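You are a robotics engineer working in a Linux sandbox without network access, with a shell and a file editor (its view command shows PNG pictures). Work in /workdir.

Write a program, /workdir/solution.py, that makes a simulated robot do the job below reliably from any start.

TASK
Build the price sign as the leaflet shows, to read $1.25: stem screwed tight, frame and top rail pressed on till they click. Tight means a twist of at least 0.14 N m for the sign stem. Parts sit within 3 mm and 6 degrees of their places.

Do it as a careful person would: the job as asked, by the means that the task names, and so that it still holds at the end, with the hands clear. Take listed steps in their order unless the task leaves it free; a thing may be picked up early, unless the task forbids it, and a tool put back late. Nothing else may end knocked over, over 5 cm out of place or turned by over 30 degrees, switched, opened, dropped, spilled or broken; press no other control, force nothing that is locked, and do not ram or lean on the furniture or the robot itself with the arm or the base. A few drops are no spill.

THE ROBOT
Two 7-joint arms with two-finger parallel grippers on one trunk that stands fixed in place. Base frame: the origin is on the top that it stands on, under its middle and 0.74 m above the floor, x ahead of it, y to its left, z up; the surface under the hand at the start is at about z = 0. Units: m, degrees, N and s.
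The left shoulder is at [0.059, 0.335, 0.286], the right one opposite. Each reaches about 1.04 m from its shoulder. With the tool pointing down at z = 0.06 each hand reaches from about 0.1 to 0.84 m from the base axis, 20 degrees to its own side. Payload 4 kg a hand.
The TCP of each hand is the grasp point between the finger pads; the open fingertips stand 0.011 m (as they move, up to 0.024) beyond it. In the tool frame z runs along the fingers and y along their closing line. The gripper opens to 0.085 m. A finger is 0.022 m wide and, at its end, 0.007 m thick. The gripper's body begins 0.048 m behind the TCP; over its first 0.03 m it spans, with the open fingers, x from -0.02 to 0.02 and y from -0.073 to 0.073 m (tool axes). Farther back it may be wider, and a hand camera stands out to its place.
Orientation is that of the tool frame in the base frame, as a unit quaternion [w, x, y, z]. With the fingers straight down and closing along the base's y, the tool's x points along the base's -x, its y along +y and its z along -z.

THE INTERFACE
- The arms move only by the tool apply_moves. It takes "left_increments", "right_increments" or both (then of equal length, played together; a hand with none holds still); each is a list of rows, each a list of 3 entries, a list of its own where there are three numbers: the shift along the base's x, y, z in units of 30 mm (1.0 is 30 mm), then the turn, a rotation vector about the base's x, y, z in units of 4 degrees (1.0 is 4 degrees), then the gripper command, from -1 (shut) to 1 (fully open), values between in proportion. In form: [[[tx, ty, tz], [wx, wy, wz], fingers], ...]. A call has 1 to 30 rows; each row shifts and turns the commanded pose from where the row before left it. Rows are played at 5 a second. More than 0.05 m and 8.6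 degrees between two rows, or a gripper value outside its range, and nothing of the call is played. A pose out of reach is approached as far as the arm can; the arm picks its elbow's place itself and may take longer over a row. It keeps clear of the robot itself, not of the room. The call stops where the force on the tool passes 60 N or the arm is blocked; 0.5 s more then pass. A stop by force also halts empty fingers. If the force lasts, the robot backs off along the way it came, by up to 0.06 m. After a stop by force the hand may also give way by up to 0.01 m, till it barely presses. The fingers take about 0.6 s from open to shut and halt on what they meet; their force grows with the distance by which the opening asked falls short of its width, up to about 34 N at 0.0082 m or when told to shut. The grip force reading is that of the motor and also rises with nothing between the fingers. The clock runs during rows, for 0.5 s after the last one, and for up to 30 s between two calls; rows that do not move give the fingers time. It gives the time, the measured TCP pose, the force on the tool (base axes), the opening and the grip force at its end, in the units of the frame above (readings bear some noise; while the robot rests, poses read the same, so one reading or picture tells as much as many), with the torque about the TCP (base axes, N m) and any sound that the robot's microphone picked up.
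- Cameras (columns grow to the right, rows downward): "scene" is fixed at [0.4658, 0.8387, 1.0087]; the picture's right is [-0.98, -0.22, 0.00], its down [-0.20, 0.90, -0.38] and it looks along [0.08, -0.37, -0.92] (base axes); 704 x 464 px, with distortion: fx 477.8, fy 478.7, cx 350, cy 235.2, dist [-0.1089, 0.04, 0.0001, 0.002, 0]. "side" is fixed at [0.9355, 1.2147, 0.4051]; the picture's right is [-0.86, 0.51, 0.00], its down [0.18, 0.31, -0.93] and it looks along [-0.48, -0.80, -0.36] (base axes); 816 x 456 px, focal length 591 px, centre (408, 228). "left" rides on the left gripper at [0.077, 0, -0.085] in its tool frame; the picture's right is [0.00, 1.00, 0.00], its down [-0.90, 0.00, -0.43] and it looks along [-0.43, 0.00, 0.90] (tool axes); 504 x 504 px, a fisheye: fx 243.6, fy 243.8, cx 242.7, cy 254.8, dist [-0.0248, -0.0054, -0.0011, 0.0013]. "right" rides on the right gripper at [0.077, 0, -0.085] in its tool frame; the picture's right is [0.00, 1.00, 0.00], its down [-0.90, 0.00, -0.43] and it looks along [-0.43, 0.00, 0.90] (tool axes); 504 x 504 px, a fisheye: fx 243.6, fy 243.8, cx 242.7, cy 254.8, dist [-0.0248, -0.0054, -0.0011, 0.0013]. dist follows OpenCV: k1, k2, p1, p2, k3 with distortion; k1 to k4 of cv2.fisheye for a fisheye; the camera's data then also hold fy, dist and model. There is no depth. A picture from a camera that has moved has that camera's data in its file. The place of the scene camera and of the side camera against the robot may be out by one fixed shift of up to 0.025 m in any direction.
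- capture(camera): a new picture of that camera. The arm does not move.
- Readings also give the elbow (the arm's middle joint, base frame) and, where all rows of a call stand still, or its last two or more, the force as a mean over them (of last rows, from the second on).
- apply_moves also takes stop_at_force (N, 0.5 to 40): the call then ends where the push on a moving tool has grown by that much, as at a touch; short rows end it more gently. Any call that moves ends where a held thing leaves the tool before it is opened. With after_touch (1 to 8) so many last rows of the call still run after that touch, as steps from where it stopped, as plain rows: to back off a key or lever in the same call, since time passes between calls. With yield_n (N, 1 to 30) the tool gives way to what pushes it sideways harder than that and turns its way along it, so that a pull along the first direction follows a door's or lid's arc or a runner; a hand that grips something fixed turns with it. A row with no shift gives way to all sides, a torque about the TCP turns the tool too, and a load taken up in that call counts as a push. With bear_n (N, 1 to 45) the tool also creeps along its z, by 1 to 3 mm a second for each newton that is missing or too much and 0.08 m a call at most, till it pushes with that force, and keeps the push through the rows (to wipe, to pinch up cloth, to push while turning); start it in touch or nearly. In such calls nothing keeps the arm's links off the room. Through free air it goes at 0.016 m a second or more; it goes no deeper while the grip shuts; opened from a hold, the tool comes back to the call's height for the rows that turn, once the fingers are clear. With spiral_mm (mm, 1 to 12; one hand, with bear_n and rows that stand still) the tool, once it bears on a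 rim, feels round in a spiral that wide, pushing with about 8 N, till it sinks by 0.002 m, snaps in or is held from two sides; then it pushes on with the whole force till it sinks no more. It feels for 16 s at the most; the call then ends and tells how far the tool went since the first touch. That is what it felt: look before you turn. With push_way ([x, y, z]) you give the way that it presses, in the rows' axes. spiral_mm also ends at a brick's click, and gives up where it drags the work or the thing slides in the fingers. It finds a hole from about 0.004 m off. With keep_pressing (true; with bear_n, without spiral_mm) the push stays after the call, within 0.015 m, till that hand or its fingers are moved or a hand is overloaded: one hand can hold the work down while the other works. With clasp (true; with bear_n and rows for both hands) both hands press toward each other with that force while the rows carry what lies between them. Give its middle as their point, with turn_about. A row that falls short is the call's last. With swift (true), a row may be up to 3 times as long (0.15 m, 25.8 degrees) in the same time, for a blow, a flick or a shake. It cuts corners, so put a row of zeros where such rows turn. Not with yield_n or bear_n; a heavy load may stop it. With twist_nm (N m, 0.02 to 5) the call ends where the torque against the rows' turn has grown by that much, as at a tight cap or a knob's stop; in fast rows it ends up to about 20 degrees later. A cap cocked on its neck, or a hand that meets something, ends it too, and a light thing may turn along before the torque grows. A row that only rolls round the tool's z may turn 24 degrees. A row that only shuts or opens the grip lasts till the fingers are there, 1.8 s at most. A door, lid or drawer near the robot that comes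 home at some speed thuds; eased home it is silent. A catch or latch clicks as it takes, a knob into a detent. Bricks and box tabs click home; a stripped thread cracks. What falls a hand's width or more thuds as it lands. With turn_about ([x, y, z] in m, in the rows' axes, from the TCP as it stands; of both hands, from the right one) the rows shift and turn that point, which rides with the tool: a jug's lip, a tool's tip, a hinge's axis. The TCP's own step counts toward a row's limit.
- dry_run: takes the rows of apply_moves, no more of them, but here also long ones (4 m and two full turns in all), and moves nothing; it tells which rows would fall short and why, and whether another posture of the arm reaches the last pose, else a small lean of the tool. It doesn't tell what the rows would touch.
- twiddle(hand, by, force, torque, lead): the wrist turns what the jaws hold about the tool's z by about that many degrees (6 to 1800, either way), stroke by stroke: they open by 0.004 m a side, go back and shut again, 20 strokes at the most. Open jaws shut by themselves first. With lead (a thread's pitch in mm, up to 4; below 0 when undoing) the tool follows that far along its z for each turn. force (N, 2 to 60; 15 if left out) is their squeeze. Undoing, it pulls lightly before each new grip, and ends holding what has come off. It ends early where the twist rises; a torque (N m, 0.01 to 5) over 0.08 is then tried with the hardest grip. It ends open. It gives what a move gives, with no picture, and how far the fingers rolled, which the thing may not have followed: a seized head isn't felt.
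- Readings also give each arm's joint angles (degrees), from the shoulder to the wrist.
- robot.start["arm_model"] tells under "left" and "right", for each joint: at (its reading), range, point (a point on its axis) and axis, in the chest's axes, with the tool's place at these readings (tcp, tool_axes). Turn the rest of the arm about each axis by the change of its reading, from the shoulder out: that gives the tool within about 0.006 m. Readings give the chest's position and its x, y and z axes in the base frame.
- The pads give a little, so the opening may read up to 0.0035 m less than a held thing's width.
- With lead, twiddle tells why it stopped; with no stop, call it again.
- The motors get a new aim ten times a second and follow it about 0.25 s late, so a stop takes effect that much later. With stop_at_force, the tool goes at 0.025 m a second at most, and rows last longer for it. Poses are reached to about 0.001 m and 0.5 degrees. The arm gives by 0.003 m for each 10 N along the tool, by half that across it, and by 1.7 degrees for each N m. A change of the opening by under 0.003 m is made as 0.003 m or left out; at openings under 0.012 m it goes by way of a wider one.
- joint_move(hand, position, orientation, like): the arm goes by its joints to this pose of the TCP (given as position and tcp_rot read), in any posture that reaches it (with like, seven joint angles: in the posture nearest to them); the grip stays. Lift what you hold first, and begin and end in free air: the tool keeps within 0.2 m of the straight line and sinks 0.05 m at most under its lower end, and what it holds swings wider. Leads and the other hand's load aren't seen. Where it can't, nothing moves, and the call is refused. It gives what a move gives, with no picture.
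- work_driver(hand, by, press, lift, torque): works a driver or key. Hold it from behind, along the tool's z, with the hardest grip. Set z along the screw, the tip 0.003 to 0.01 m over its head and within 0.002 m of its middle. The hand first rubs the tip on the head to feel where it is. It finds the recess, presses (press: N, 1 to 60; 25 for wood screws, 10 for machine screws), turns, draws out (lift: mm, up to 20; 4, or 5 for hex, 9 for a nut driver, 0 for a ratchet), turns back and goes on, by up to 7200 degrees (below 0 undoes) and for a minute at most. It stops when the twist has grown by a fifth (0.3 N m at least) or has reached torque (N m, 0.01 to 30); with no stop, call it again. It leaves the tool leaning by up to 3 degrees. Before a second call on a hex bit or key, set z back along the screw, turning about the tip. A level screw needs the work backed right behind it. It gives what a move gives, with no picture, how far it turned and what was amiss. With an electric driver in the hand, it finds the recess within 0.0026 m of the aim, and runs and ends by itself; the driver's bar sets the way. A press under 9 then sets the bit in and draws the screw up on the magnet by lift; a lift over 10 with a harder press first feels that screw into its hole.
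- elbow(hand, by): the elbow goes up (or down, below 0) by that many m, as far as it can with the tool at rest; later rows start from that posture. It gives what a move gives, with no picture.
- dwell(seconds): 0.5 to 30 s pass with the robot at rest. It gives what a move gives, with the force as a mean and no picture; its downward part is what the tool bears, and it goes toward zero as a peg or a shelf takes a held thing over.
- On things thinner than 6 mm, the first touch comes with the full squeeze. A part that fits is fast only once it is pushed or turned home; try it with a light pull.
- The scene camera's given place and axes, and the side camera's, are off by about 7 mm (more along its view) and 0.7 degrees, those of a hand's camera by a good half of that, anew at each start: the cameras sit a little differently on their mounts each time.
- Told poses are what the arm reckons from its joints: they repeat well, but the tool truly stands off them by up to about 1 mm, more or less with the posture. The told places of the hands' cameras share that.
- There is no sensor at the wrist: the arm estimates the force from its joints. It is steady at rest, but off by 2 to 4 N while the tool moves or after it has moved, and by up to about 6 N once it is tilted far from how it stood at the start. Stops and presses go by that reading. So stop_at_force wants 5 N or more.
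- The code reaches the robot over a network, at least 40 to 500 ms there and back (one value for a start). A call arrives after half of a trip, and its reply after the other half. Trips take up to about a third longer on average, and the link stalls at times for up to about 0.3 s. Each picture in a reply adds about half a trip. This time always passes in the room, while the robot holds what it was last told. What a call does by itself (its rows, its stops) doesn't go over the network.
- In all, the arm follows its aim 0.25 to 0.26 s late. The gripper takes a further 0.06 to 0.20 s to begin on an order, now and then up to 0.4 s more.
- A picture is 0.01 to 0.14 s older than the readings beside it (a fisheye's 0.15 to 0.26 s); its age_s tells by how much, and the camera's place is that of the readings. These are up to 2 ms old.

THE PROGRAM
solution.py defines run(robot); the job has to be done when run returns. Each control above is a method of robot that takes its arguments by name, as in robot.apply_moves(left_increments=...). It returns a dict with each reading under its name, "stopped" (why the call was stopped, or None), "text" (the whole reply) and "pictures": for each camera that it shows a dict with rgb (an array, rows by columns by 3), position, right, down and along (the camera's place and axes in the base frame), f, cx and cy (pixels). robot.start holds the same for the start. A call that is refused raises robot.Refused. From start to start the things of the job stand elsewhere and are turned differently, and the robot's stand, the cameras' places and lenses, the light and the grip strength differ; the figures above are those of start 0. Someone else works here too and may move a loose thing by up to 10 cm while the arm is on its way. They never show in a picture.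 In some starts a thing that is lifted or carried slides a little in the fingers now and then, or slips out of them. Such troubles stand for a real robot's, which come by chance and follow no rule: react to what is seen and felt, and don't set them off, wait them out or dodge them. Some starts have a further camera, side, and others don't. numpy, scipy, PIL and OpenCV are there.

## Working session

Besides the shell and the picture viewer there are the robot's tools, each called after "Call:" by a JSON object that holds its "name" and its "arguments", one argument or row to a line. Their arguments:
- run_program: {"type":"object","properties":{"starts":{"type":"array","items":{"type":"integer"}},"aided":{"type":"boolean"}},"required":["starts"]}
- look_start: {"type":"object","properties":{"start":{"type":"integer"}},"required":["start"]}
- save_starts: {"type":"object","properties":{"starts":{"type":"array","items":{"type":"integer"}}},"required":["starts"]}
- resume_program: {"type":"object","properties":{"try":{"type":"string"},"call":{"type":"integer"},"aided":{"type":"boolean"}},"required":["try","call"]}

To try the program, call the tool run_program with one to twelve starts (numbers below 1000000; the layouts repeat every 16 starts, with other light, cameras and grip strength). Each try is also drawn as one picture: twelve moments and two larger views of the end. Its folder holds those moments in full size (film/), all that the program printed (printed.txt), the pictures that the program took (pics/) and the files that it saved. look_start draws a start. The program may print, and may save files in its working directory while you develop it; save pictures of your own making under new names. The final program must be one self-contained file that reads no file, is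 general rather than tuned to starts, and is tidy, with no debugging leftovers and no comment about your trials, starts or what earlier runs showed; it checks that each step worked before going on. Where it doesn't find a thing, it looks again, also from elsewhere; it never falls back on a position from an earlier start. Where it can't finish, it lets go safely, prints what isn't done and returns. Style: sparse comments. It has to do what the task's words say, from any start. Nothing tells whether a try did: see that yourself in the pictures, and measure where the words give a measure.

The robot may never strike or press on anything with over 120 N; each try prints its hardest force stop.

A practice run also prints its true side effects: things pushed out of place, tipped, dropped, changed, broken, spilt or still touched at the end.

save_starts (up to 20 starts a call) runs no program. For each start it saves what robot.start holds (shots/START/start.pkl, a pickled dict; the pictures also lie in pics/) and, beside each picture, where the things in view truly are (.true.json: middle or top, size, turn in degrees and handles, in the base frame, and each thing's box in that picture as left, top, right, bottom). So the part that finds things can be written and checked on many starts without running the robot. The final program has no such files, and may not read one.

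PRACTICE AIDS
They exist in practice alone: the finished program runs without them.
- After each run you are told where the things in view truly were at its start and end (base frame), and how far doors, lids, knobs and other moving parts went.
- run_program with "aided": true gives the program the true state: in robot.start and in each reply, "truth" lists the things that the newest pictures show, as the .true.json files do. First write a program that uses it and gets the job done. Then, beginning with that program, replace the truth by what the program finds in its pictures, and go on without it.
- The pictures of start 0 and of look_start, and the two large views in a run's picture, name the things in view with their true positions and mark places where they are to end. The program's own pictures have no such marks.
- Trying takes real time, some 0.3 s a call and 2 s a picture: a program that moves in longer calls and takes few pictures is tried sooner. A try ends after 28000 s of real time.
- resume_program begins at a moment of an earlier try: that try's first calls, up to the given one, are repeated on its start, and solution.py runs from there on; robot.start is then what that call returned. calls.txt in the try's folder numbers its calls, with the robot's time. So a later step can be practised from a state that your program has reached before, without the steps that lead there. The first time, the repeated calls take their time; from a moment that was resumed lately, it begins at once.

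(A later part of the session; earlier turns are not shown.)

```bash
cd /workdir; cat src/c_vision.py src/d_search.py
```

```text
# ---------------------------------------------------------------- pictures

BENCH_RGB = np.array([128.0, 97.0, 65.0])


def ramp(v, zero, one):
    return np.clip((v - zero) / (one - zero), 0, 1)


def sample(image, uv):
    flat = uv.reshape(-1, 2).astype(np.float32)
    flat = np.vstack([flat, np.zeros((-len(flat) % 1024, 2), np.float32)]).reshape(-1, 1024, 2)
    out = cv2.remap(image, flat[..., 0], flat[..., 1], cv2.INTER_LINEAR)
    return out.reshape(-1, *image.shape[2:])[:uv[..., 0].size].reshape(*uv.shape[:-1], *image.shape[2:])


class Mount:
    """How a hand camera truly sits, against its told place, and the bench's colour in it."""

    def __init__(self):
        self.T, self.gain = np.eye(4), np.ones(3)


class View:
    """One picture of a hand camera."""

    def __init__(self, picture, width, mount):
        self.data, self.mount = picture, mount
        u, _, v = np.linalg.svd(np.c_[picture["right"], picture["down"], picture["along"]])
        self.told = pose(picture["position"], u @ v)
        self.tool = self.told @ inv(CAMERA)
        self.gripper, self.load = gripper(self.tool, width, False), None
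        self.rgb = picture["rgb"].astype(np.float32)
        self.rgb *= self._white_balance().astype(np.float32)
        self.masks = {}

    @property
    def T(self):
        return self.told @ self.mount.T

    def project(self, points, T=None):
        q = apply(inv(self.T if T is None else T), points)
        d = self.data
        r = np.hypot(q[..., 0], q[..., 1]) + 1e-12
        a = np.arctan2(r, q[..., 2])
        bent = np.where(a < 1.4, a * np.polyval([*d["dist"][3::-1], 1], a * a), 9.0) / r
        return np.stack([d["f"] * q[..., 0] * bent + d["cx"], d["fy"] * q[..., 1] * bent + d["cy"]], -1)

    def rays(self, uv):
        d = self.data
        xy = (np.asarray(uv, float) - (d["cx"], d["cy"])) / (d["f"], d["fy"])
        a = r = np.linalg.norm(xy, axis=-1, keepdims=True) + 1e-9
        for _ in range(5):
            a = r / np.polyval([*d["dist"][3::-1], 1], a * a)
        return np.concatenate([xy / r * np.sin(a), np.cos(a)], -1) @ self.T[:3, :3].T

    def on_level(self, uv, z):
        rays = self.rays(uv)
        return self.T[:3, 3] + rays * (z - self.T[2, 3]) / np.minimum(rays[..., 2:], -1e-3)

    def inside(self, uv, margin=4):
        h, w = self.rgb.shape[:2]
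        d = self.data
        return ((np.hypot(uv[..., 0] - d["cx"], uv[..., 1] - d["cy"]) < 1.06 * d["f"] - margin)
                & (uv > margin).all(-1) & (uv < (w - 1 - margin, h - 1 - margin)).all(-1))

    def sees(self, points, blockers=()):
        """Which points are in the picture with nothing in front of them."""
        eye = self.T[:3, 3]
        rays, far = unit(points - eye), np.linalg.norm(points - eye, axis=1)
        seen = self.inside(self.project(points)) & (self.gripper.entry(eye, rays, 1.5 * MM) > far - 3 * MM)
        for body in blockers:
            seen &= body.entry(eye, rays, 0.3 * MM) > far - 2 * MM
        return seen

    def _white_balance(self):
        u, v = np.meshgrid(np.linspace(0.35, 0.85, 40), np.linspace(0.25, 0.75, 40))
        uv = self.project(np.stack([u, v, 0 * u], -1).reshape(-1, 3))
        c = sample(self.rgb, uv[self.inside(uv, 25)]) + 1 if self.inside(uv, 25).any() else np.ones((1, 3))
        c = c[(c[:, 0] > 1.15 * c[:, 1]) & (c[:, 0] < 1.6 * c[:, 1]) & (c[:, 1] > 1.15 * c[:, 2])
              & (c[:, 1] < 2.0 * c[:, 2]) & (c[:, 0] > 60)]
        if len(c) > 150:
            c = c[c[:, 1] < 1.25 * np.quantile(c[:, 1], 0.35)]
            self.mount.gain = BENCH_RGB / np.median(c, axis=0)
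        return self.mount.gain

    def mask(self, colour):
        """How much each pixel looks like that colour, from 0 to 1."""
        if colour not in self.masks:
            r, g, b = cv2.GaussianBlur(self.rgb, (0, 0), 0.6).transpose(2, 0, 1)
            light, warm = (r + g + b) / 3, (r - b) / (r + b + 20)
            red, yellow = (r - g) / (r + g + 20), (g - b) / (g + b + 20)
            self.masks[colour] = {
                "black": lambda: ramp(np.abs(r - b), 36, 16) * ramp(light, 150, 110) * ramp(g - r, 22, 10),
                "steel": lambda: ramp(warm, 0.24, 0.12) * ramp(light, 45, 75) * ramp(g - r, 22, 10),
                "shiny": lambda: ramp(warm, 0.24, 0.12) * ramp(light, 70, 130),
                "white": lambda: ramp(np.abs(warm), 0.16, 0.09) * ramp(light, 110, 140) * ramp(g - r, 22, 10),
                "wood": lambda: ramp(light, 105, 140) * ramp(warm, 0.1, 0.16) * ramp(yellow, 0.4, 0.28)
                * ramp(red, 0.22, 0.16),
                "tile": lambda: np.maximum(ramp(yellow, 0.24, 0.5) * ramp(red, 0.22, 0.14) * ramp(red, -0.12, -0.05),
                                           ramp(red, 0.25, 0.48)),
                "orange": lambda: ramp(red, 0.16, 0.3) * ramp(red, 0.58, 0.48),
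                "green": lambda: cv2.morphologyEx(ramp(red, 0.02, -0.12) * ramp(yellow, 0.02, 0.08), cv2.MORPH_CLOSE,
                                                  np.ones((9, 9))),
            }[colour]().astype(np.float32)
        return self.masks[colour]


# ---------------------------------------------------------------- fitting parts to pictures

def outline(body, view, blockers=()):
    """The visible points of a body's outline: own places, colours, pixels and outward normals."""
    s, R, eye = body.shape, body.T[:3, :3], view.T[:3, 3]
    sight = s.points - apply(inv(body.T), eye)
    pick = np.flatnonzero((sight * s.side_a).sum(1) * (sight * s.side_b).sum(1) < 0)
    others = [b for b in [*blockers, view.load] if b and b is not body]
    pick = pick[view.sees(apply(body.T, s.points[pick]), others)]
    out = unit(np.cross(s.along[pick], sight[pick]))
    out *= np.sign((out * (s.side_a[pick] + s.side_b[pick])).sum(1))[:, None]
    points, out, far = apply(body.T, s.points[pick]), out @ R.T, np.linalg.norm(sight[pick], axis=1)
    keep = body.entry(eye, unit(points - eye), -0.2 * MM) > far - 1.5 * MM
    beside = unit(points + out * far[:, None] * 0.008 - eye)
    for colour in set(s.colours[pick]):
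        for other in [body, *others]:
            which = np.flatnonzero(keep & (s.colours[pick] == colour))
            keep[which] = np.isinf(other.entry(eye, beside[which], colour=colour))
    pick, points, out = pick[keep], points[keep], out[keep]
    uv = view.project(points)
    normal = unit(view.project(points + s.along[pick] @ R.T * 1e-4) - uv)[:, ::-1] * (1, -1)
    normal *= np.sign(((view.project(points + out * 1e-4) - uv) * normal).sum(1))[:, None]
    return s.points[pick], s.colours[pick], uv, normal


def find_edges(view, colours, uv, normal, reach):
    """Offsets (px) along the normals to where each colour ends, and how clear each is."""
    steps = np.arange(-reach - 2, reach + 2.01, 0.5)
    side = normal[:, ::-1] * (1, -1)
    lines = uv[:, None, None] + normal[:, None, None] * steps[:, None, None] + side[:, None, None] * [[-1], [0], [1]]
    member = np.zeros(lines.shape[:2])
    for colour in set(colours):
        member[colours == colour] = sample(view.mask(colour), lines[colours == colour]).mean(2)
    drop, contrast = ((a[:, :-8] + a[:, 1:-7] - a[:, 7:-1] - a[:, 8:]) / 2 for a in (member, sample(view.rgb, lines).mean(2)))
    contrast = np.where((colours == "black")[:, None], -contrast.sum(2) / 1.7, np.linalg.norm(contrast, axis=2))
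    glossy = np.isin(colours, ("black", "steel"))[:, None]  # these mirror the bench, so plain contrast counts too
    drop = np.maximum(drop, glossy * 0.55 * contrast / (np.abs(contrast) + 14))
    best = (drop * np.exp(-0.5 * (steps[4:-4] / reach) ** 2)).argmax(1)
    clear, offset = drop[np.arange(len(uv)), best], steps[4:-4][best]
    fine = np.arange(-2, 2.01, 0.5)
    for _ in range(2):
        line = (uv[:, None, None] + normal[:, None, None] * (offset[:, None] + fine)[..., None, None]
                + side[:, None, None] * [[-1], [0], [1]])
        c = sample(view.rgb, line).mean(2)
        step = c[:, :2].mean(1) - c[:, -2:].mean(1)
        slope = np.maximum(((c[:, :-1] - c[:, 1:]) * step[:, None]).sum(2), 0) ** 2 + 1e-6
        offset = offset + slope @ (fine[1:] - 0.25) / slope.sum(1)
    return offset, ramp(clear, 0.2, 0.6) * ramp(np.linalg.norm(step, axis=1), 12, 45)


class Free:
    """A pose to be fitted: how far (mm, degrees) it may stray, in the axes of `about`."""

    def __init__(self, owners, spread, about=None):
        self.owners, self.starts, self.spread = owners, [o.T for o in owners], np.array(spread, float)
        self.about = about if about is not None else pose(owners[0].centre)
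        self.axes = np.flatnonzero(self.spread)
        self.value = np.zeros(len(self.axes))

    def set(self, value):
        d = np.zeros(6)
        d[self.axes] = value
        for owner, start in zip(self.owners, self.starts):
            owner.T = nudged(self.about, d) @ inv(self.about) @ start


def fit(bodies, views, frees, blockers=(), reaches=(6, 4, 2.5, 2)):
    """Moves the free poses till the outlines lie on the edges. Returns which points of each body match."""
    slots = np.cumsum([0] + [len(f.axes) for f in frees])
    spread = np.concatenate([f.spread[f.axes] for f in frees])
    value = np.concatenate([f.value for f in frees])
    for reach in reaches:
        pairs = []
        for body, view in itertools.product(bodies, views):
            points, colours, uv, normal = outline(body, view, [*bodies, *blockers])
            if len(points) > 3:
                offset, clear = find_edges(view, colours, uv, normal, reach)
                pixels = MM * view.data["f"] / np.linalg.norm(body.centre - view.T[:3, 3])
                pairs.append((body, view, points, uv + offset[:, None] * normal, normal, clear, pixels))
        if not pairs:
            return dict.fromkeys(bodies, [])
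        clear = np.concatenate([p[5] * min(1, p[6] / 1.5) for p in pairs])

        def errors(owners=None, base=None):
            return [((v.project(apply(b.T, pts)) - at) * n).sum(1)
                    if owners is None or b in owners or v.mount in owners else base[i]
                    for i, (b, v, pts, at, n, _, _) in enumerate(pairs)]

        base = errors()
        now, slopes = np.concatenate(base), []
        for f in frees:
            for k in range(len(f.axes)):
                f.set(f.value + 0.01 * np.eye(len(f.axes))[k])
                slopes.append((np.concatenate(errors(f.owners, base)) - now) / 0.01)
            f.set(f.value)
        blur = np.repeat(np.eye(len(pairs)), [len(e) for e in base], axis=0)  # an outline may look a little fat or thin
        J, prior = np.c_[np.array(slopes).T, blur], np.r_[spread, np.full(len(pairs), 0.6)] ** -2
        step = np.zeros(len(prior))
        for scale in (reach, reach / 2, reach / 3, reach / 4, reach / 4):
            weight = clear / (1 + ((now + J @ step) / scale) ** 2) ** 2
            H = J.T @ (J * weight[:, None]) + np.diag(prior)
            step = -np.linalg.solve(H, J.T @ (weight * now) + np.pad(value, (0, len(pairs))) * prior)
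        value = value + step[:len(value)]
        for f, a, b in zip(frees, slots, slots[1:]):
            f.value, f.doubt = value[a:b], np.sqrt(np.diag(np.linalg.inv(H)))[a:b]
            f.set(f.value)
    hits = [(p[0], (np.abs(e) < max(1, 0.6 * p[6])) & (p[5] > 0.25)) for p, e in zip(pairs, errors())]
    return {body: [hit for b, own in hits if b is body for hit in own] for body in bodies}


def share(*matches, unseen=0.0):
    """The share of the points that match, leaning toward `unseen` where few are in view."""
    return (sum(map(np.sum, matches)) + 8 * unseen) / (sum(map(len, matches)) + 8)


# ---------------------------------------------------------------- finding parts

def place_camera_by_fingers(views):
    """Shifts a camera's mount till the inner edges of the open pads lie where the pictures show them."""
    t = np.linspace(0, 1, 10)[:, None]
    edges = [((-8, y, 10.8) + t * (17, 0, 0), X, UP) for y in (-42.6, 42.6)]
    edges += [((-10.4, y, 8) + t * (0, 0, -30), UP, -X) for y in (-42.6, 42.6)]
    points, along, out = (np.vstack([np.broadcast_to(e[k], (10, 3)) for e in edges]) for k in range(3))
    mount = views[0].mount

    def pixels(at):
        return views[0].project(at * MM, CAMERA @ mount.T)

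    shifts = np.array(list(itertools.product(np.arange(-11, 12), repeat=3)))
    inner, outer = pixels(points + shifts[:, None] - 2 * out), pixels(points + shifts[:, None] + 2 * out)
    best = shifts[sum(sample(v.mask("black"), inner) - sample(v.mask("black"), outer) for v in views).sum(1).argmax()]
    for reach in (5, 3, 2, 2):
        uv = pixels(points + best)
        normal = unit(pixels(points + best + along) - uv)[:, ::-1] * (1, -1)
        normal *= np.sign(dot(pixels(points + best + out) - uv, normal))[:, None]
        J = np.tile(np.array([dot(pixels(points + best + d) - uv, normal) for d in np.eye(3)]).T, (len(views), 1))
        offset, clear = np.hstack([find_edges(v, np.array(["black"] * len(uv)), uv, normal, reach) for v in views])
        weight = clear / (1 + (2 * offset / reach) ** 2) ** 2
        best = best + np.linalg.solve(J.T @ (J * weight[:, None]) + 0.02 * np.eye(3), J.T @ (weight * offset))
    mount.T = inv(CAMERA) @ shift(*-best * MM) @ CAMERA @ mount.T


class Cloud:
    """How much the views agree that each cell of a box holds a colour."""

    def __init__(self, views, colour, blockers, frame, low, high, step):
        self.origin, self.step = frame @ shift(*low), step
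        size = np.ceil((np.subtract(high, low)) / step).astype(int) + 1
        self.cells = apply(self.origin, np.indices(size).reshape(3, -1).T * step).astype(np.float32)
        total, count = np.zeros((2, len(self.cells)), np.float32)
        for view in views:
            eye, (h, w) = view.T[:3, 3], view.rgb.shape[:2]
            grid = np.indices((h // 3, w // 3))[::-1].reshape(2, -1).T * 3.0
            rays = view.rays(grid)
            depth = np.where(view.inside(grid) & np.isinf(view.gripper.entry(eye, rays, 2 * MM)), 9.0, 0.0)
            for body in filter(None, [*blockers, view.load]):
                depth = np.minimum(depth, body.entry(eye, rays) + 1.5 * step)
                if colour == body.shape.colour or body.shape is LEAFLET:
                    depth[body.entry(eye, rays, 2 * MM) < np.inf] = 0
            uv = view.project(self.cells)
            depth = cv2.erode(depth.reshape(h // 3, w // 3).astype(np.float32), np.ones((2, 2)))
            seen = sample(depth, np.round(uv / 3)) > np.linalg.norm(self.cells - eye, axis=1)
            total += seen * sample(view.mask(colour), uv)
            count += seen
        self.values = np.pad(((total / np.maximum(count + 0.3, 2)) ** 2).reshape(size), 1)

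    def at(self, poses, points):
        T = (inv(self.origin) @ poses).astype(np.float32)
        index = (T[:, :3, :3] @ points.T.astype(np.float32) + T[:, :3, 3:]) / self.step + 1.5
        return self.values[tuple(np.clip(index[:, k].astype(int), 0, n - 1) for k, n in enumerate(self.values.shape))]

    def score(self, shape, poses):
        inner, outer = probes(shape, self.step)
        sunk = np.maximum(0, -(poses[:, 2, :3] @ inner.T + poses[:, 2, 3:]).min(1) - MM)
        return self.at(poses, inner).mean(1) - self.at(poses, outer).mean(1) - 30 * sunk


@functools.lru_cache(None)
def probes(shape, step):
    """Points in the coloured bulk of a shape, and in the air round it."""
    rng = np.random.default_rng(0)
    solids = [s for s in shape.solids if s.colour == shape.colour]
    faces = np.vstack([rng.dirichlet(np.full(len(s.corners), 2 / len(s.corners)), int(2 + 2e5 * s.radius ** 2)) @ s.corners
                       for s in solids])
    margin = 4 * step * (shape.high - shape.low > 2 * MM)
    air = rng.uniform(shape.low - margin, shape.high + margin, (20000, 3))
    distance = np.min([s.distance(air) for s in shape.solids], axis=0)
    return rng.permutation(faces)[:70], air[(distance > 1.5 * step) & (distance < 3 * step)][:110]


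def merged(bodies):
    """The bodies as one shape in the first one's axes, led by the colour that is easiest to find."""
    if bodies[0].shape is LEAFLET:
        return LEAFLET_FOOTPRINT
    solids = [Solid(apply(inv(bodies[0].T) @ b.T, s.corners) / MM, s.colour) for b in bodies for s in b.shape.solids]
    shape = Shape(sorted(solids, key=lambda s: s.colour in (None, "wood")), 50)
    lead = np.vstack([s.corners for s in solids if s.colour == shape.colour])
    shape.centre = (lead.min(0) + lead.max(0)) / 2
    return shape


def search(shape, cloud, attitudes, tumbled=False, yaws=(0, 360), count=3):
    """The likeliest poses of a shape in a cloud, from these attitudes and heights or tumbled any way."""
    rng = np.random.default_rng(0)
    inner = probes(shape, cloud.step)[0]
    values = cloud.values[1:-1, 1:-1, 1:-1].ravel().astype(float) ** 3
    if values.max() < 0.02:
        return []
    n = 24000
    T = pose(R=rot(rng.uniform(*yaws, (n, 1)) * UP)) @ np.array(attitudes)[rng.integers(len(attitudes), size=n)]
    spread = np.array([1, 1, tumbled, tumbled, tumbled, 1], float)
    if tumbled:
        T = pose(R=Rotation.random(n, random_state=0).as_matrix())
    anchors = (T[:, :3, :3] @ inner[rng.integers(len(inner), size=n), :, None])[..., 0] + T[:, :3, 3]
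    T = moved(T, (cloud.cells[rng.choice(len(values), n, p=values / values.sum())] - anchors) * spread[:3])
    for keep, reach in ((150, 3), (80, 2), (50, 1.5), (40, 1), (30, 0.7), (30, 0.5), (count, 0)):
        scores, best = cloud.score(shape, T), []
        centres = T[:, :3, :3] @ shape.centre + T[:, :3, 3]
        while len(best) < keep and scores.max() > 0.05:
            k = scores.argmax()
            best.append(T[k])
            near = np.flatnonzero(np.linalg.norm(centres - centres[k], axis=1) < (2 if reach else 4) * cloud.step)
            alike = np.abs((T[near, :3, :3] * T[k, :3, :3]).sum(1)).min(1) > (0.97 if reach else 0.9)
            scores[near[alike]] = 0
        if not reach or not best:
            return best
        d = rng.normal(size=(len(best), 40, 6)) * spread * reach * cloud.step * np.repeat([1, 57 / shape.radius], 3)
        d[:, 0] = 0
        T, d = np.repeat(best, 40, axis=0), d.reshape(-1, 6)
        centres = T[:, :3, :3] @ shape.centre + T[:, :3, 3]
        T = pose(centres + d[:, :3], rot(d[:, 3:])) @ pose(-centres) @ T


def likeness(view, T, xs, y, zs, pattern, smear, channel):
    """How well the picture of a part's front face agrees with a pattern of ink, from -1 to 1."""
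    points = np.stack(np.broadcast_arrays(xs[None], y, zs[:, None]), -1).reshape(-1, 3)
    if angle(view.T[:3, 3] - apply(T, points.mean(0) * MM), -T[:3, 1]) > 72:
        return 0.0
    seen = view.sees(apply(T, points * MM))
    if seen.mean() < 0.6:
        return 0.0
    slips = np.array([(a, 0, b) for a in (-1, 0, 1) for b in (-1, 0, 1)]) * 1.2
    ink = sample(view.rgb[..., channel], view.project(apply(T, (points[seen] + slips[:, None, None] + smear[:, None]) * MM))).mean(1)
    return max(np.corrcoef(a, pattern.ravel()[seen])[0, 1] for a in ink)


def read_tile(view, T):
    """How well each glyph matches a tile at that pose."""
    smear = np.array([(a, 0, b) for a in (-0.7, 0.7) for b in (-0.7, 0.7)])
    return {name: likeness(view, T, np.arange(-15, 16, 2.5), -2, np.arange(60, 14, -3), ink if name == "$" else -ink, smear, 1)
            for name, ink in GLYPHS.items()}


def read_rail(view, T):
    """How well the gaps between the words match a rail that stands right way up at that pose."""
    smear = np.array([(a, 0, b) for a in (-0.7, 0.7) for b in range(-5, 6)])
    xs = np.arange(-50, 51, 2.0)
    ink = -np.exp(-0.5 * ((xs[:, None] - RAIL_GAPS) / 2) ** 2).sum(1)
    return max(likeness(view, T @ side, xs, -8, np.array([11]), ink, smear, 0) for side in (turn(), turn(z=180)))
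```

```bash
cd /workdir; cat src/e_arm.py src/f_cell.py
```

```text
# ---------------------------------------------------------------- the arms

UPPER_ARM, FOREARM, HAND = 0.4208, 0.3143, 0.3097
OPEN, HOVER = 0.085, 0.07
GIVE = 0.52 * MM  # how far the aim runs ahead of a pressing tool, per newton


class Trouble(Exception):
    """Something went wrong that another attempt may cure."""


class Hand:
    def __init__(self, cell, name, waiting):
        self.cell, self.name, self.mount = cell, name, Mount()
        self.waiting = pose(waiting, axes(-UP, X))
        start = cell.reply
        self.shoulder = np.add(start["chest position"], start["arm_model"][name]["point"][1])
        self.aim, self.opening, self.tare = self.T, self.width, 0.0
        self.load = self.grip = self.hold = None
        self.sure = True  # whether the load's hold is known well enough to set it in

    def reading(self, key):
        return np.array(self.cell.reply[f"{self.name}_{key}"])

    @property
    def T(self):
        return pose(self.reading("position"), Rotation.from_quat(np.roll(self.reading("tcp_rot"), -1)).as_matrix())

    @property
    def width(self):
        return float(self.reading("width"))

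    def posture(self, T):
        """With the elbow up: how near the arm is to each of its limits (1 at the limit), and the last joint."""
        along = T[..., :3, 2]
        to_wrist = T[..., :3, 3] - HAND * along - self.shoulder
        span, out = np.linalg.norm(to_wrist, axis=-1, keepdims=True), unit(to_wrist)
        a = (UPPER_ARM ** 2 - FOREARM ** 2 + span ** 2) / (2 * span)
        upper = a * out + np.sqrt(np.maximum(UPPER_ARM ** 2 - a * a, 1e-4)) * unit(UP - out * out[..., 2:])
        fore = unit(to_wrist - upper)
        hinge = unit(np.cross(fore, along))
        j5 = angle_about(unit(np.cross(upper, fore)), hinge, fore)
        j7 = angle_about(hinge, -T[..., :3, 1], along)
        back = np.maximum(0, 0.5 - dot(unit(upper), unit(out * (1, 1, 0))))
        use = [(span[..., 0] - 0.51) / 0.212, j5 / 125, (angle(fore, along) - 62) / 46, j7 / 165, back / 0.85]
        return np.abs(np.stack(use, -1)), j7

    def strain(self, T):
        """A cost for each pose: small for easy postures, infinite beyond the limits."""
        use = self.posture(T)[0]
        return np.where(use.max(-1) > 1, np.inf, (use ** 4).sum(-1) + 0.3 * use[..., 3] ** 2)

    def reach(self, T):
        """The strain of working at each pose, coming from behind it and leaving upward."""
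        return (self.strain(T) + self.strain(T @ shift(z=-HOVER)) + self.strain(moved(T, UP * HOVER))) / 3

    def bodies(self, T):
        return [gripper(T, self.width)] + ([Body(self.load.shape, T @ self.hold)] if self.load else [])

    def clearance(self, T):
        return min(a.clearance(b) for a in self.bodies(T) for b in self.cell.obstacles(self))

    def lowest(self, T):
        return min(body.heights[0] for body in self.bodies(T))

    def leg(self, A, B, free, floor):
        """A straight, free way from A to B that the joints can follow, or None."""
        far = np.linalg.norm((A - B)[:2, 3]) > 0.06
        for long_way in (False, True):
            steps = between(A, B, 0.028, long_way=long_way)
            use, j7 = self.posture(np.array([A, *steps]))
            if (use <= np.maximum(1.05, use[0] + 0.03)).all() and np.abs(np.diff(j7)).max() < 60:
                if not far or all(self.lowest(T) > floor for T in [A, *steps]):
                    if all(map(free, [*steps[::-4], *steps])):
                        return [*steps, B]
        return None

    def route(self, goal):
        """The shortest way to the goal by some stops; far stretches pass above the loose things where they can."""
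        start = self.aim
        ends, rooms = np.array([start[:3, 3], goal[:3, 3]]), np.array([self.clearance(start), self.clearance(goal)])
        outward = direction(heading(goal[:3, 3] + start[:3, 3] - 2 * self.shoulder))
        middles = [self.shoulder * (1, 1, 0) + 0.43 * outward + UP * h for h in (0.28, 0.38)]

        def free(T):
            return self.clearance(T) > min(margin, *(rooms - 0.002 + 0.08 * np.linalg.norm(ends - T[:3, 3], axis=1)))

        for margin, floor in itertools.product((0.018, 0.007), (self.cell.skyline() + 0.012, 0.06)):
            stops = [start, goal, *[pose(p, R) for p in middles for R in (axes(-UP, outward), start[:3, :3], goal[:3, :3])]]
            for T in start, goal:
                out = unit((T[:3, 3] - self.shoulder) * (1, 1, 0))
                for A in T, T @ shift(z=-0.05), pose(T[:3, 3], rot(0.3 * swing(T[:3, 2], out)) @ T[:3, :3]):
                    stops.append(moved(A, UP * max(0.02, floor + 0.005 - self.lowest(A))))
                stops += [moved(stops[-3], by) for by in (0.05 * UP, 0.12 * UP, -0.055 * out)] + [moved(stops[-1], 0.12 * UP)]
                stops += [moved(T, 0.059 * direction(a) + UP * h) for a in range(45, 360, 90) for h in (0, 0.15) if margin < 0.01]
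            lengths, legs = np.array([[np.dot(gap(A, B), (1, 0.002)) + 0.01 for B in stops] for A in stops]), {}
            while (before := dijkstra(lengths, indices=0, return_predecessors=True)[1])[1] >= 0:
                way = [1]
                while way[0]:
                    way.insert(0, before[way[0]])
                for a, b in zip(way, way[1:]):
                    if (a, b) not in legs:
                        legs[a, b] = self.leg(stops[a], stops[b], free, floor)
                    if legs[a, b] is None:
                        lengths[a, b] = np.inf
                        break
                else:
                    return [T for pair in zip(way, way[1:]) for T in legs[pair]]
        return None

    def call(self, control, **arguments):
        """Makes a call that may move this arm, and keeps track of the aim and the load."""
        reply = self.cell.call(control, **arguments)
        if reply["stopped"] or control != "apply_moves":
            self.aim = self.T
        if self.load:
            self.load.T = self.T @ self.hold
        for hand in self.cell.hands:
            if hand.load and hand.width < 0.4 * hand.grip.width:
                thing, hand.load = hand.load, None
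                if not self.cell.holder(thing):
                    thing.lose()
                    raise Trouble(f"the {thing.name} slipped out of the fingers")
        return reply

    def play(self, poses, **options):
        """Plays the poses as rows, till their end or a stop."""
        fingers = float(np.clip(2 * self.opening / OPEN - 1, -1, 1))
        for first in range(0, len(poses), 30):
            part = [self.aim, *poses[first:first + 30]]
            rows = [[((B - A)[:3, 3] / 0.03).tolist(), (rotvec(B[:3, :3] @ A[:3, :3].T) / 4).tolist(), fingers]
                    for A, B in zip(part, part[1:])]
            self.aim = part[-1]
            reply = self.call("apply_moves", **{self.name + "_increments": rows}, **options)
            if reply["stopped"]:
                break
        return reply

    def go(self, poses, gain=0.25):
        """Plays a free move and makes sure that the hand arrives. Later moves make up for `gain` of what is left."""
        goal = poses[-1]
        for _ in range(3):
            stopped = self.play([*poses, goal])["stopped"]
            if stopped:
                raise Trouble(f"the {self.name} arm was stopped on its way ({stopped})")
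            off, turned = gap(self.T, goal)
            if abs(self.reading("joint angles")[0]) > 115:
                self.unwind()
                poses, off = self.way_to(goal), np.inf
            elif off < 0.002 and turned < 1.2:
                self.aim = nudged(self.aim, gain * difference(self.aim, self.T))
                return
            else:
                self.aim = self.T
                poses = between(self.aim, goal, 0.02)
        if off > 0.005 or turned > 3:
            raise Trouble(f"the {self.name} arm did not reach its aim")

    def unwind(self):
        """Turns the shoulder back where it has come round the wrong way, with the upper arm upright."""
        T, self.aim = pose(self.shoulder + (0.32, 0, 0.09), axes(-UP, X)), self.T
        note("UNWIND", self.cell.foot, *self.reading("joint angles"))  #DEV
        self.play(self.way_to(T))
        self.call("joint_move", hand=self.name, position=T[:3, 3].tolist(), orientation=[0, 1, 0, 0],
                  like=[0, 2, 0, 88, 0, 90, 0])

    def way_to(self, goal):
        way = self.route(goal)
        if way is None:
            raise Trouble(f"the {self.name} arm has no free way")
        return way

    def travel(self, goal):
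        self.go(self.way_to(goal))

    def line(self, goal, step=0.012, gain=0.25):
        self.go(between(self.aim, goal, step), gain)

    def feel(self, goal, force=8, slowly_to=None):
        """Moves gently toward the goal till something is touched. Returns how far short of it the tool is."""
        self.tare = self.reading("force")[2]
        poses = [self.aim] if slowly_to is None else between(self.aim, slowly_to, 0.0015)
        if not self.play([*poses, *between(poses[-1], goal, 0.005), goal], stop_at_force=force)["stopped"]:
            self.unload()
        return gap(self.T, goal)[0]

    def press(self, force, poses=None, **options):
        """Bears down with that force, then takes the load off again. Returns the reply to the pressing."""
        reply = self.play([self.aim] * 6 if poses is None else poses, bear_n=force, push_way=[0, 0, -1], **options)
        if not reply["stopped"]:
            level = moved(self.aim, UP * (self.T - self.aim)[2, 3])
            self.aim = moved(level, -UP * GIVE * (self.reading("force")[2] - self.tare))
            self.play(between(self.aim, level, 0.005))
        return reply

    def unload(self):
        if gap(self.aim, self.T)[0] > 0.0015:
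            self.play(between(self.aim, self.T, 0.008))

    def fingers(self, opening):
        self.opening = opening
        self.play([self.aim])

    def look(self):
        view = View(self.cell.call("capture", camera=self.name)["pictures"][self.name], self.width, self.mount)
        if self.load:
            self.load.T = view.tool @ self.hold
            view.load = Body(self.load.shape, self.load.T)
        return view

    def look_from(self, target, eyes):
        """Takes a picture of the target from the first of these places that the camera can get to."""
        refusals = 0
        for eye in eyes:
            R = axes(target - eye, direction(17)) @ rot(np.arange(0, 360, 15)[:, None] * UP)
            tilts = np.repeat([10, 25, -8], len(R))
            T = pose(eye, np.tile(R, (3, 1, 1)) @ rot(tilts[:, None] * Y)) @ shift(*-CAMERA[:3, 3])
            effort = np.array([gap(self.aim, A)[1] for A in T]) / 400
            cost = self.strain(T) + effort + np.abs(tilts - 10) / 60
            k = next((k for k in np.argsort(cost)[:10] if cost[k] < np.inf and self.clearance(T[k]) > 0.025), None)
            if k is not None and refusals < 3:
                if way := self.route(T[k]):
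                    self.go(way)
                    return self.look()
                refusals += 1
        return None


# ---------------------------------------------------------------- the workplace

BENCH = pose((0.55, 0.55, 0), rot([0, 0, 45]))
FACING = turn(z=-135)  # how a thing stands that faces the bench's front
SURROUNDINGS = [Body(Shape([solid]), BENCH) for solid in (
    box(1600, (-480, 140), (-40, 0)), box(2400, (-500, -400), (0, 1200)),
    box((-900, -420), (-480, 140), (0, 130)), box((400, 900), (-480, 140), (0, 170)))]
UNSEEN = Body(Shape([box(900, (-400, -130), (0, 275)), box(900, (-130, 140), (0, 200))]), BENCH)
WORK_AREA = np.array([(-0.42, -0.44, 0), (0.40, 0.14, 0.27)])
SURVEY = (((-250, 120, 400), (-160, -50)), ((-190, -110, 440), (-160, -30)), ((110, -70, 440), (150, -30)),
          ((210, 130, 390), (150, -50)), ((-30, 230, 360), (-20, -60)))
ON_THE_LEVEL = np.array([1, 1, 0, 0, 0, 1])


class Cell:
    """The robot, the things on its bench, and the looking that keeps track of them."""

    def __init__(self, robot):
        self.robot, self.reply = robot, dict(robot.start)
        self.hands = self.left, self.right = Hand(self, "left", (0.38, 0.6, 0.3)), Hand(self, "right", (0.3, -0.04, 0.3))
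        self.leaflet, self.foot = Thing("leaflet", Kind(LEAFLET), None, FACING), Thing("foot", Kind(FOOT))
        self.numeral_block = Thing("numeral block", Kind(NUMERAL_BLOCK, [UP]), None, FACING)
        self.fitting_block = Thing("fitting block", Kind(FITTING_BLOCK, [UP]), None, FACING)
        self.frame = Thing("frame", FRAME_KIND, self.fitting_block, FACING @ FRAME_IN_BLOCK)
        self.flash = Thing("flash", FLASH_KIND, self.fitting_block, FACING @ FLASH_IN_BLOCK)
        self.tiles = [Thing("tile", TILE_KIND, self.numeral_block, FACING @ slot) for slot in BLOCK_SLOTS]
        self.rail, self.stem = Thing("rail", RAIL_KIND), Thing("stem", STEM_KIND)
        self.things = [self.leaflet, self.foot, self.fitting_block, self.frame, self.flash, self.numeral_block,
                       *self.tiles, self.rail, self.stem]
        self.surveys = 0

    def call(self, control, **arguments):
        try:
            reply = getattr(self.robot, control)(**arguments)
        except self.robot.Refused as refusal:
            raise Trouble(f"a call was refused ({refusal})") from None
        self.reply.update(reply)
        return reply

    def other(self, hand):
        return self.right if hand is self.left else self.left

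    def holder(self, thing):
        return next((hand for hand in self.hands if hand.load is thing), None)

    def standing(self, but=()):
        return [t for t in self.things if not t.lost and t not in but and not self.holder(t)]

    def group(self, root):
        return [root] + [t for t in self.things if t.root is root and t is not root]

    def skyline(self):
        return max([0.11] + [t.heights[1] for t in self.standing([self.leaflet])])

    def obstacles(self, hand):
        other = self.other(hand)
        return [*SURROUNDINGS, *self.standing(), *other.bodies(other.aim)] + ([UNSEEN] if self.leaflet.lost else [])

    def put(self, root, T):
        change = T @ inv(root.T)
        for thing in self.group(root):
            thing.T = change @ thing.T

    def match(self, root, views, spread, reaches, unseen=0.0):
        """Fits a thing, with all that sits in it, to the views. Returns the share of its outline that matches."""
        group = self.group(root)
        free = Free(group, np.full(6, spread) if root.askew else spread * ON_THE_LEVEL + (0, 0, 0.5, 0, 0, 0))
        matches = fit(group, views, [free], self.standing(group), reaches)
        if not root.askew:
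            free.set(free.value * (1, 1, 0, 1))  # the height only takes up the error in the camera's
        return share(*matches.values(), unseen=unseen)

    def locate(self, root, views, within=2.0):
        """Searches the views for a thing, with all that sits in it, within some distance of its last place."""
        group, before, large = self.group(root), root.T, root is self.leaflet
        shape, last = merged(group), apply(inv(BENCH), root.centre)
        rests = [shift(z=level) @ T for T in root.kind.rests for level in (0, 0.019)[:1 + root.fallen]]
        low, high = np.maximum(WORK_AREA[0], last - within), np.minimum(WORK_AREA[1], last + within)
        if not root.fallen:
            high[2] = max(apply(T, shape.corners)[:, 2].max() for T in rests) + 0.012
        cloud = Cloud(views, shape.colour, self.standing(group), BENCH, low, high, 0.01 if large else 0.004)
        yaws = heading(FACING[:3, 0]) + np.array([-1, 1]) * (20 if large else 180)
        options = [(before, root.askew)] * (not root.lost)
        options += [(T, askew) for askew in (False, True)[:1 + root.fallen] for T in search(shape, cloud, rests, askew, yaws)]
        found = []
        for T, askew in options:
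            for turned in flipped(shape, T, root.kind.flips[:1]):
                root.askew = askew
                self.put(root, turned)
                matched = self.match(root, views, 6 + 14 * large, (20, 14, 8, 5, 3) if large else (8, 5, 3, 2))
                bulk = max(cloud.score(shape, np.array([T, root.T])))
                note("candidate", root, askew, bulk, matched)  #DEV
                found.append((bulk + matched - 0.1 * askew + 0.04 * root.T[:3, 0] @ before[:3, 0], root.T, askew))
        score, T, root.askew = max(found, key=lambda f: f[0], default=(0, before, False))
        self.put(root, T if score > 0.7 else before)
        self.put(root, moved(root.T, UP * max(0, -root.heights[0])))
        for thing in group:
            thing.lost = bool(score <= 0.7)
        note("located", root, score)  #DEV

    def calibrate(self, views):
        """Finds the left camera's turn from how its views of the same things agree."""
        groups = [self.group(t) for t in (self.foot, self.fitting_block, self.numeral_block) if not t.lost]
        bodies = sum(groups, [])
        for reaches in (4, 3, 2), (2, 2):
            frees = [Free(group, 3 * ON_THE_LEVEL) for group in groups]
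            frees.append(Free([self.left.mount], [0.3] * 3 + [0.5] * 3, inv(CAMERA)))
            fit(bodies, views, frees, self.standing(bodies), reaches)
            place_camera_by_fingers(views)

    def survey(self):
        """Looks the bench over, from other places each time, and finds what isn't where it was."""
        views, rng = [], np.random.default_rng(self.surveys)
        for eye, target in SURVEY:
            eye = eye + rng.uniform(-50, 50, 3) * (self.surveys > 0)
            eyes = [apply(BENCH, eye * (k, 1, 1) * MM) for k in (1, 0.8, 0.6)]
            views.append(self.left.look_from(apply(BENCH, np.r_[target, 0] * MM), eyes))
        self.study([v for v in views if v])

    def study(self, views):
        first, self.surveys = self.surveys == 0, self.surveys + 1
        if first:
            place_camera_by_fingers(views)
        roots = [t for t in self.things if t.root is t and not self.holder(t)]
        for root in roots:
            if not root.lost and self.match(root, views, 3, (4, 3, 2)) < 0.4:
                for thing in self.group(root):
                    thing.lost = True
        for root in roots:
            if first and root is self.rail:
                self.calibrate(views)
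            if root.lost:
                self.locate(root, views)
                root.fallen |= root.lost and bool(root.kind.grips) and not first

    def look_at(self, thing, *stations, distance=0.22):
        """Pictures of a thing from about these azimuths and elevations, where little hides it."""
        def hidden(eye):
            sight = apply(thing.T, thing.shape.points[::7]) - eye
            first = np.min([o.entry(eye, unit(sight)) for o in self.standing([thing])], axis=0)
            return round(3 * np.mean(first < np.linalg.norm(sight, axis=1) - 0.003)) * thing.fallen

        views = []
        for azimuth, elevation in stations:
            eyes = [thing.centre + (distance + d) * direction(azimuth + a, elevation + e)
                    for d in (0, 0.07) for e in (0, 14, -16)[:2 + thing.fallen] for a in (0, 25, -25, 50, -50)]
            views.append(self.left.look_from(thing.centre, sorted(eyes, key=hidden)))
        if not any(views):
            raise Trouble(f"the {thing.name} can't be looked at")
        return [v for v in views if v]

    def follow(self, root, views):
        """Corrects a thing's place from new views, unless it has gone from there."""
        before = root.T
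        matched = self.match(root, views, 1 if root.askew else 3, (8, 5, 3, 2), 1.0)
        note("follow", root, matched, *difference(before, root.T))  #DEV
        if matched < 0.4:
            self.put(root, before)
            for thing in self.group(root):
                thing.lost = True
            raise Trouble(f"the {root.name} is not where it was seen")

    def adjust(self, thing, views, play):
        """Fits a thing alone, within its play in its own axes. Returns the share of its outline that matches."""
        before = thing.T  #DEV
        matched = share(fit([thing], views, [Free([thing], play, thing.T)], self.standing(), (4, 3, 2))[thing])
        note("adjust", thing, matched, *difference(before, thing.T))  #DEV
        return matched

    def read(self, thing, views):
        """Reads a tile or the rail, which tells the way round it is and a tile's label."""
        readings = []
        for T, view in itertools.product(flipped(thing.shape, thing.T, thing.kind.flips), views):
            scores = read_tile(view, T) if thing.shape is TILE else {"rail": read_rail(view, T)}
            readings += [(score, label, T) for label, score in scores.items() if thing.label in (None, label)]
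        score, label, T = max(readings, key=lambda r: r[0])
        note("read", thing, label, *sorted(r[0] for r in readings)[:-4:-1])  #DEV
        if score > (0.6 if thing.shape is TILE else 0.4):
            thing.T, thing.label, thing.way_known = T, label, True
            thing.name = f"tile {label}" if thing.shape is TILE else label

    def inspect(self, thing):
        """Takes a close look at a thing before it is picked up."""
        if thing.lost:
            raise Trouble(f"the {thing.name} is not to be seen")
        if thing.seat:
            views = self.look_at(thing, (heading(-thing.T[:3, 1]), 52))
            self.follow(thing.root, views)
            if self.adjust(thing, views, (1, 0.5, 0, 1, 0, 0.5)) < 0.3:
                thing.lose()
                raise Trouble(f"the {thing.name} is not in its place")
        else:
            before, side = thing.T, unit(np.cross(UP, thing.T[:3, 2 * (thing is self.stem)]))
            side = heading(side * np.sign(side @ BENCH[:3, 1]))
            views = self.look_at(thing, *[(side + 90, 55), (side - 90, 55)] * thing.fallen, (side, 50), (side, 84))
            if thing.fallen:
                self.locate(thing, views, thing.shape.radius + 0.08)
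            else:
                self.choose_attitude(thing, views)
            if thing.lost:
                raise Trouble(f"the {thing.name} is not where it was seen")
            if not thing.fallen:
                self.follow(thing, views[-1:])
            if thing.shape in (TILE, RAIL):
                thing.T = min(flipped(thing.shape, thing.T, (X, Y, UP)), key=lambda T: gap(before, T)[1])
                thing.way_known &= gap(before, thing.T)[1] < 40
        if thing.shape in (TILE, RAIL):
            self.read(thing, views)
        else:
            thing.way_known = True

    def choose_attitude(self, thing, views):
        """Finds which way a loose thing rests on the bench."""
        centre, yaw, found = thing.centre, heading(thing.T[:3, 0]), []
        for rest in thing.kind.rests:
            T = turn(z=yaw) @ rest
            for thing.T in flipped(thing.shape, moved(T, (centre - apply(T, thing.shape.centre)) * (1, 1, 0)),
                                   [Y] * (thing.shape in (STEM, FLASH))):
                found.append((self.match(thing, views, 5, (12, 8, 5, 3, 2)), thing.T))
        note("attitude", thing, *[f[0] for f in found])  #DEV
        thing.T = max(found, key=lambda f: f[0])[1]

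    def check_hold(self, hand, view):
        """Corrects how the load sits in the fingers, where it has clearly slid."""
        free = Free([view.load], (2, 0.8, 3, 0.6, 3, 0.4), view.tool @ shift(z=0.012))
        matched = share(fit([view.load], [view], [free], self.standing(), (12, 8, 5, 3, 2))[view.load])
        note("hold", hand.load, matched, *free.value)  #DEV
        slide = free.value * (1, 0, 1, 0, 1, 0)
        free.set(slide * (matched > 0.55 and np.linalg.norm(slide) > (4 if hand.load is self.stem else 2.8)))
        hand.load.T, hand.hold = view.load.T, inv(view.tool) @ view.load.T
        if gap(inv(hand.hold), hand.grip.T)[1] > 4:
            hand.grip = hand.grip.at(inv(hand.hold))
```

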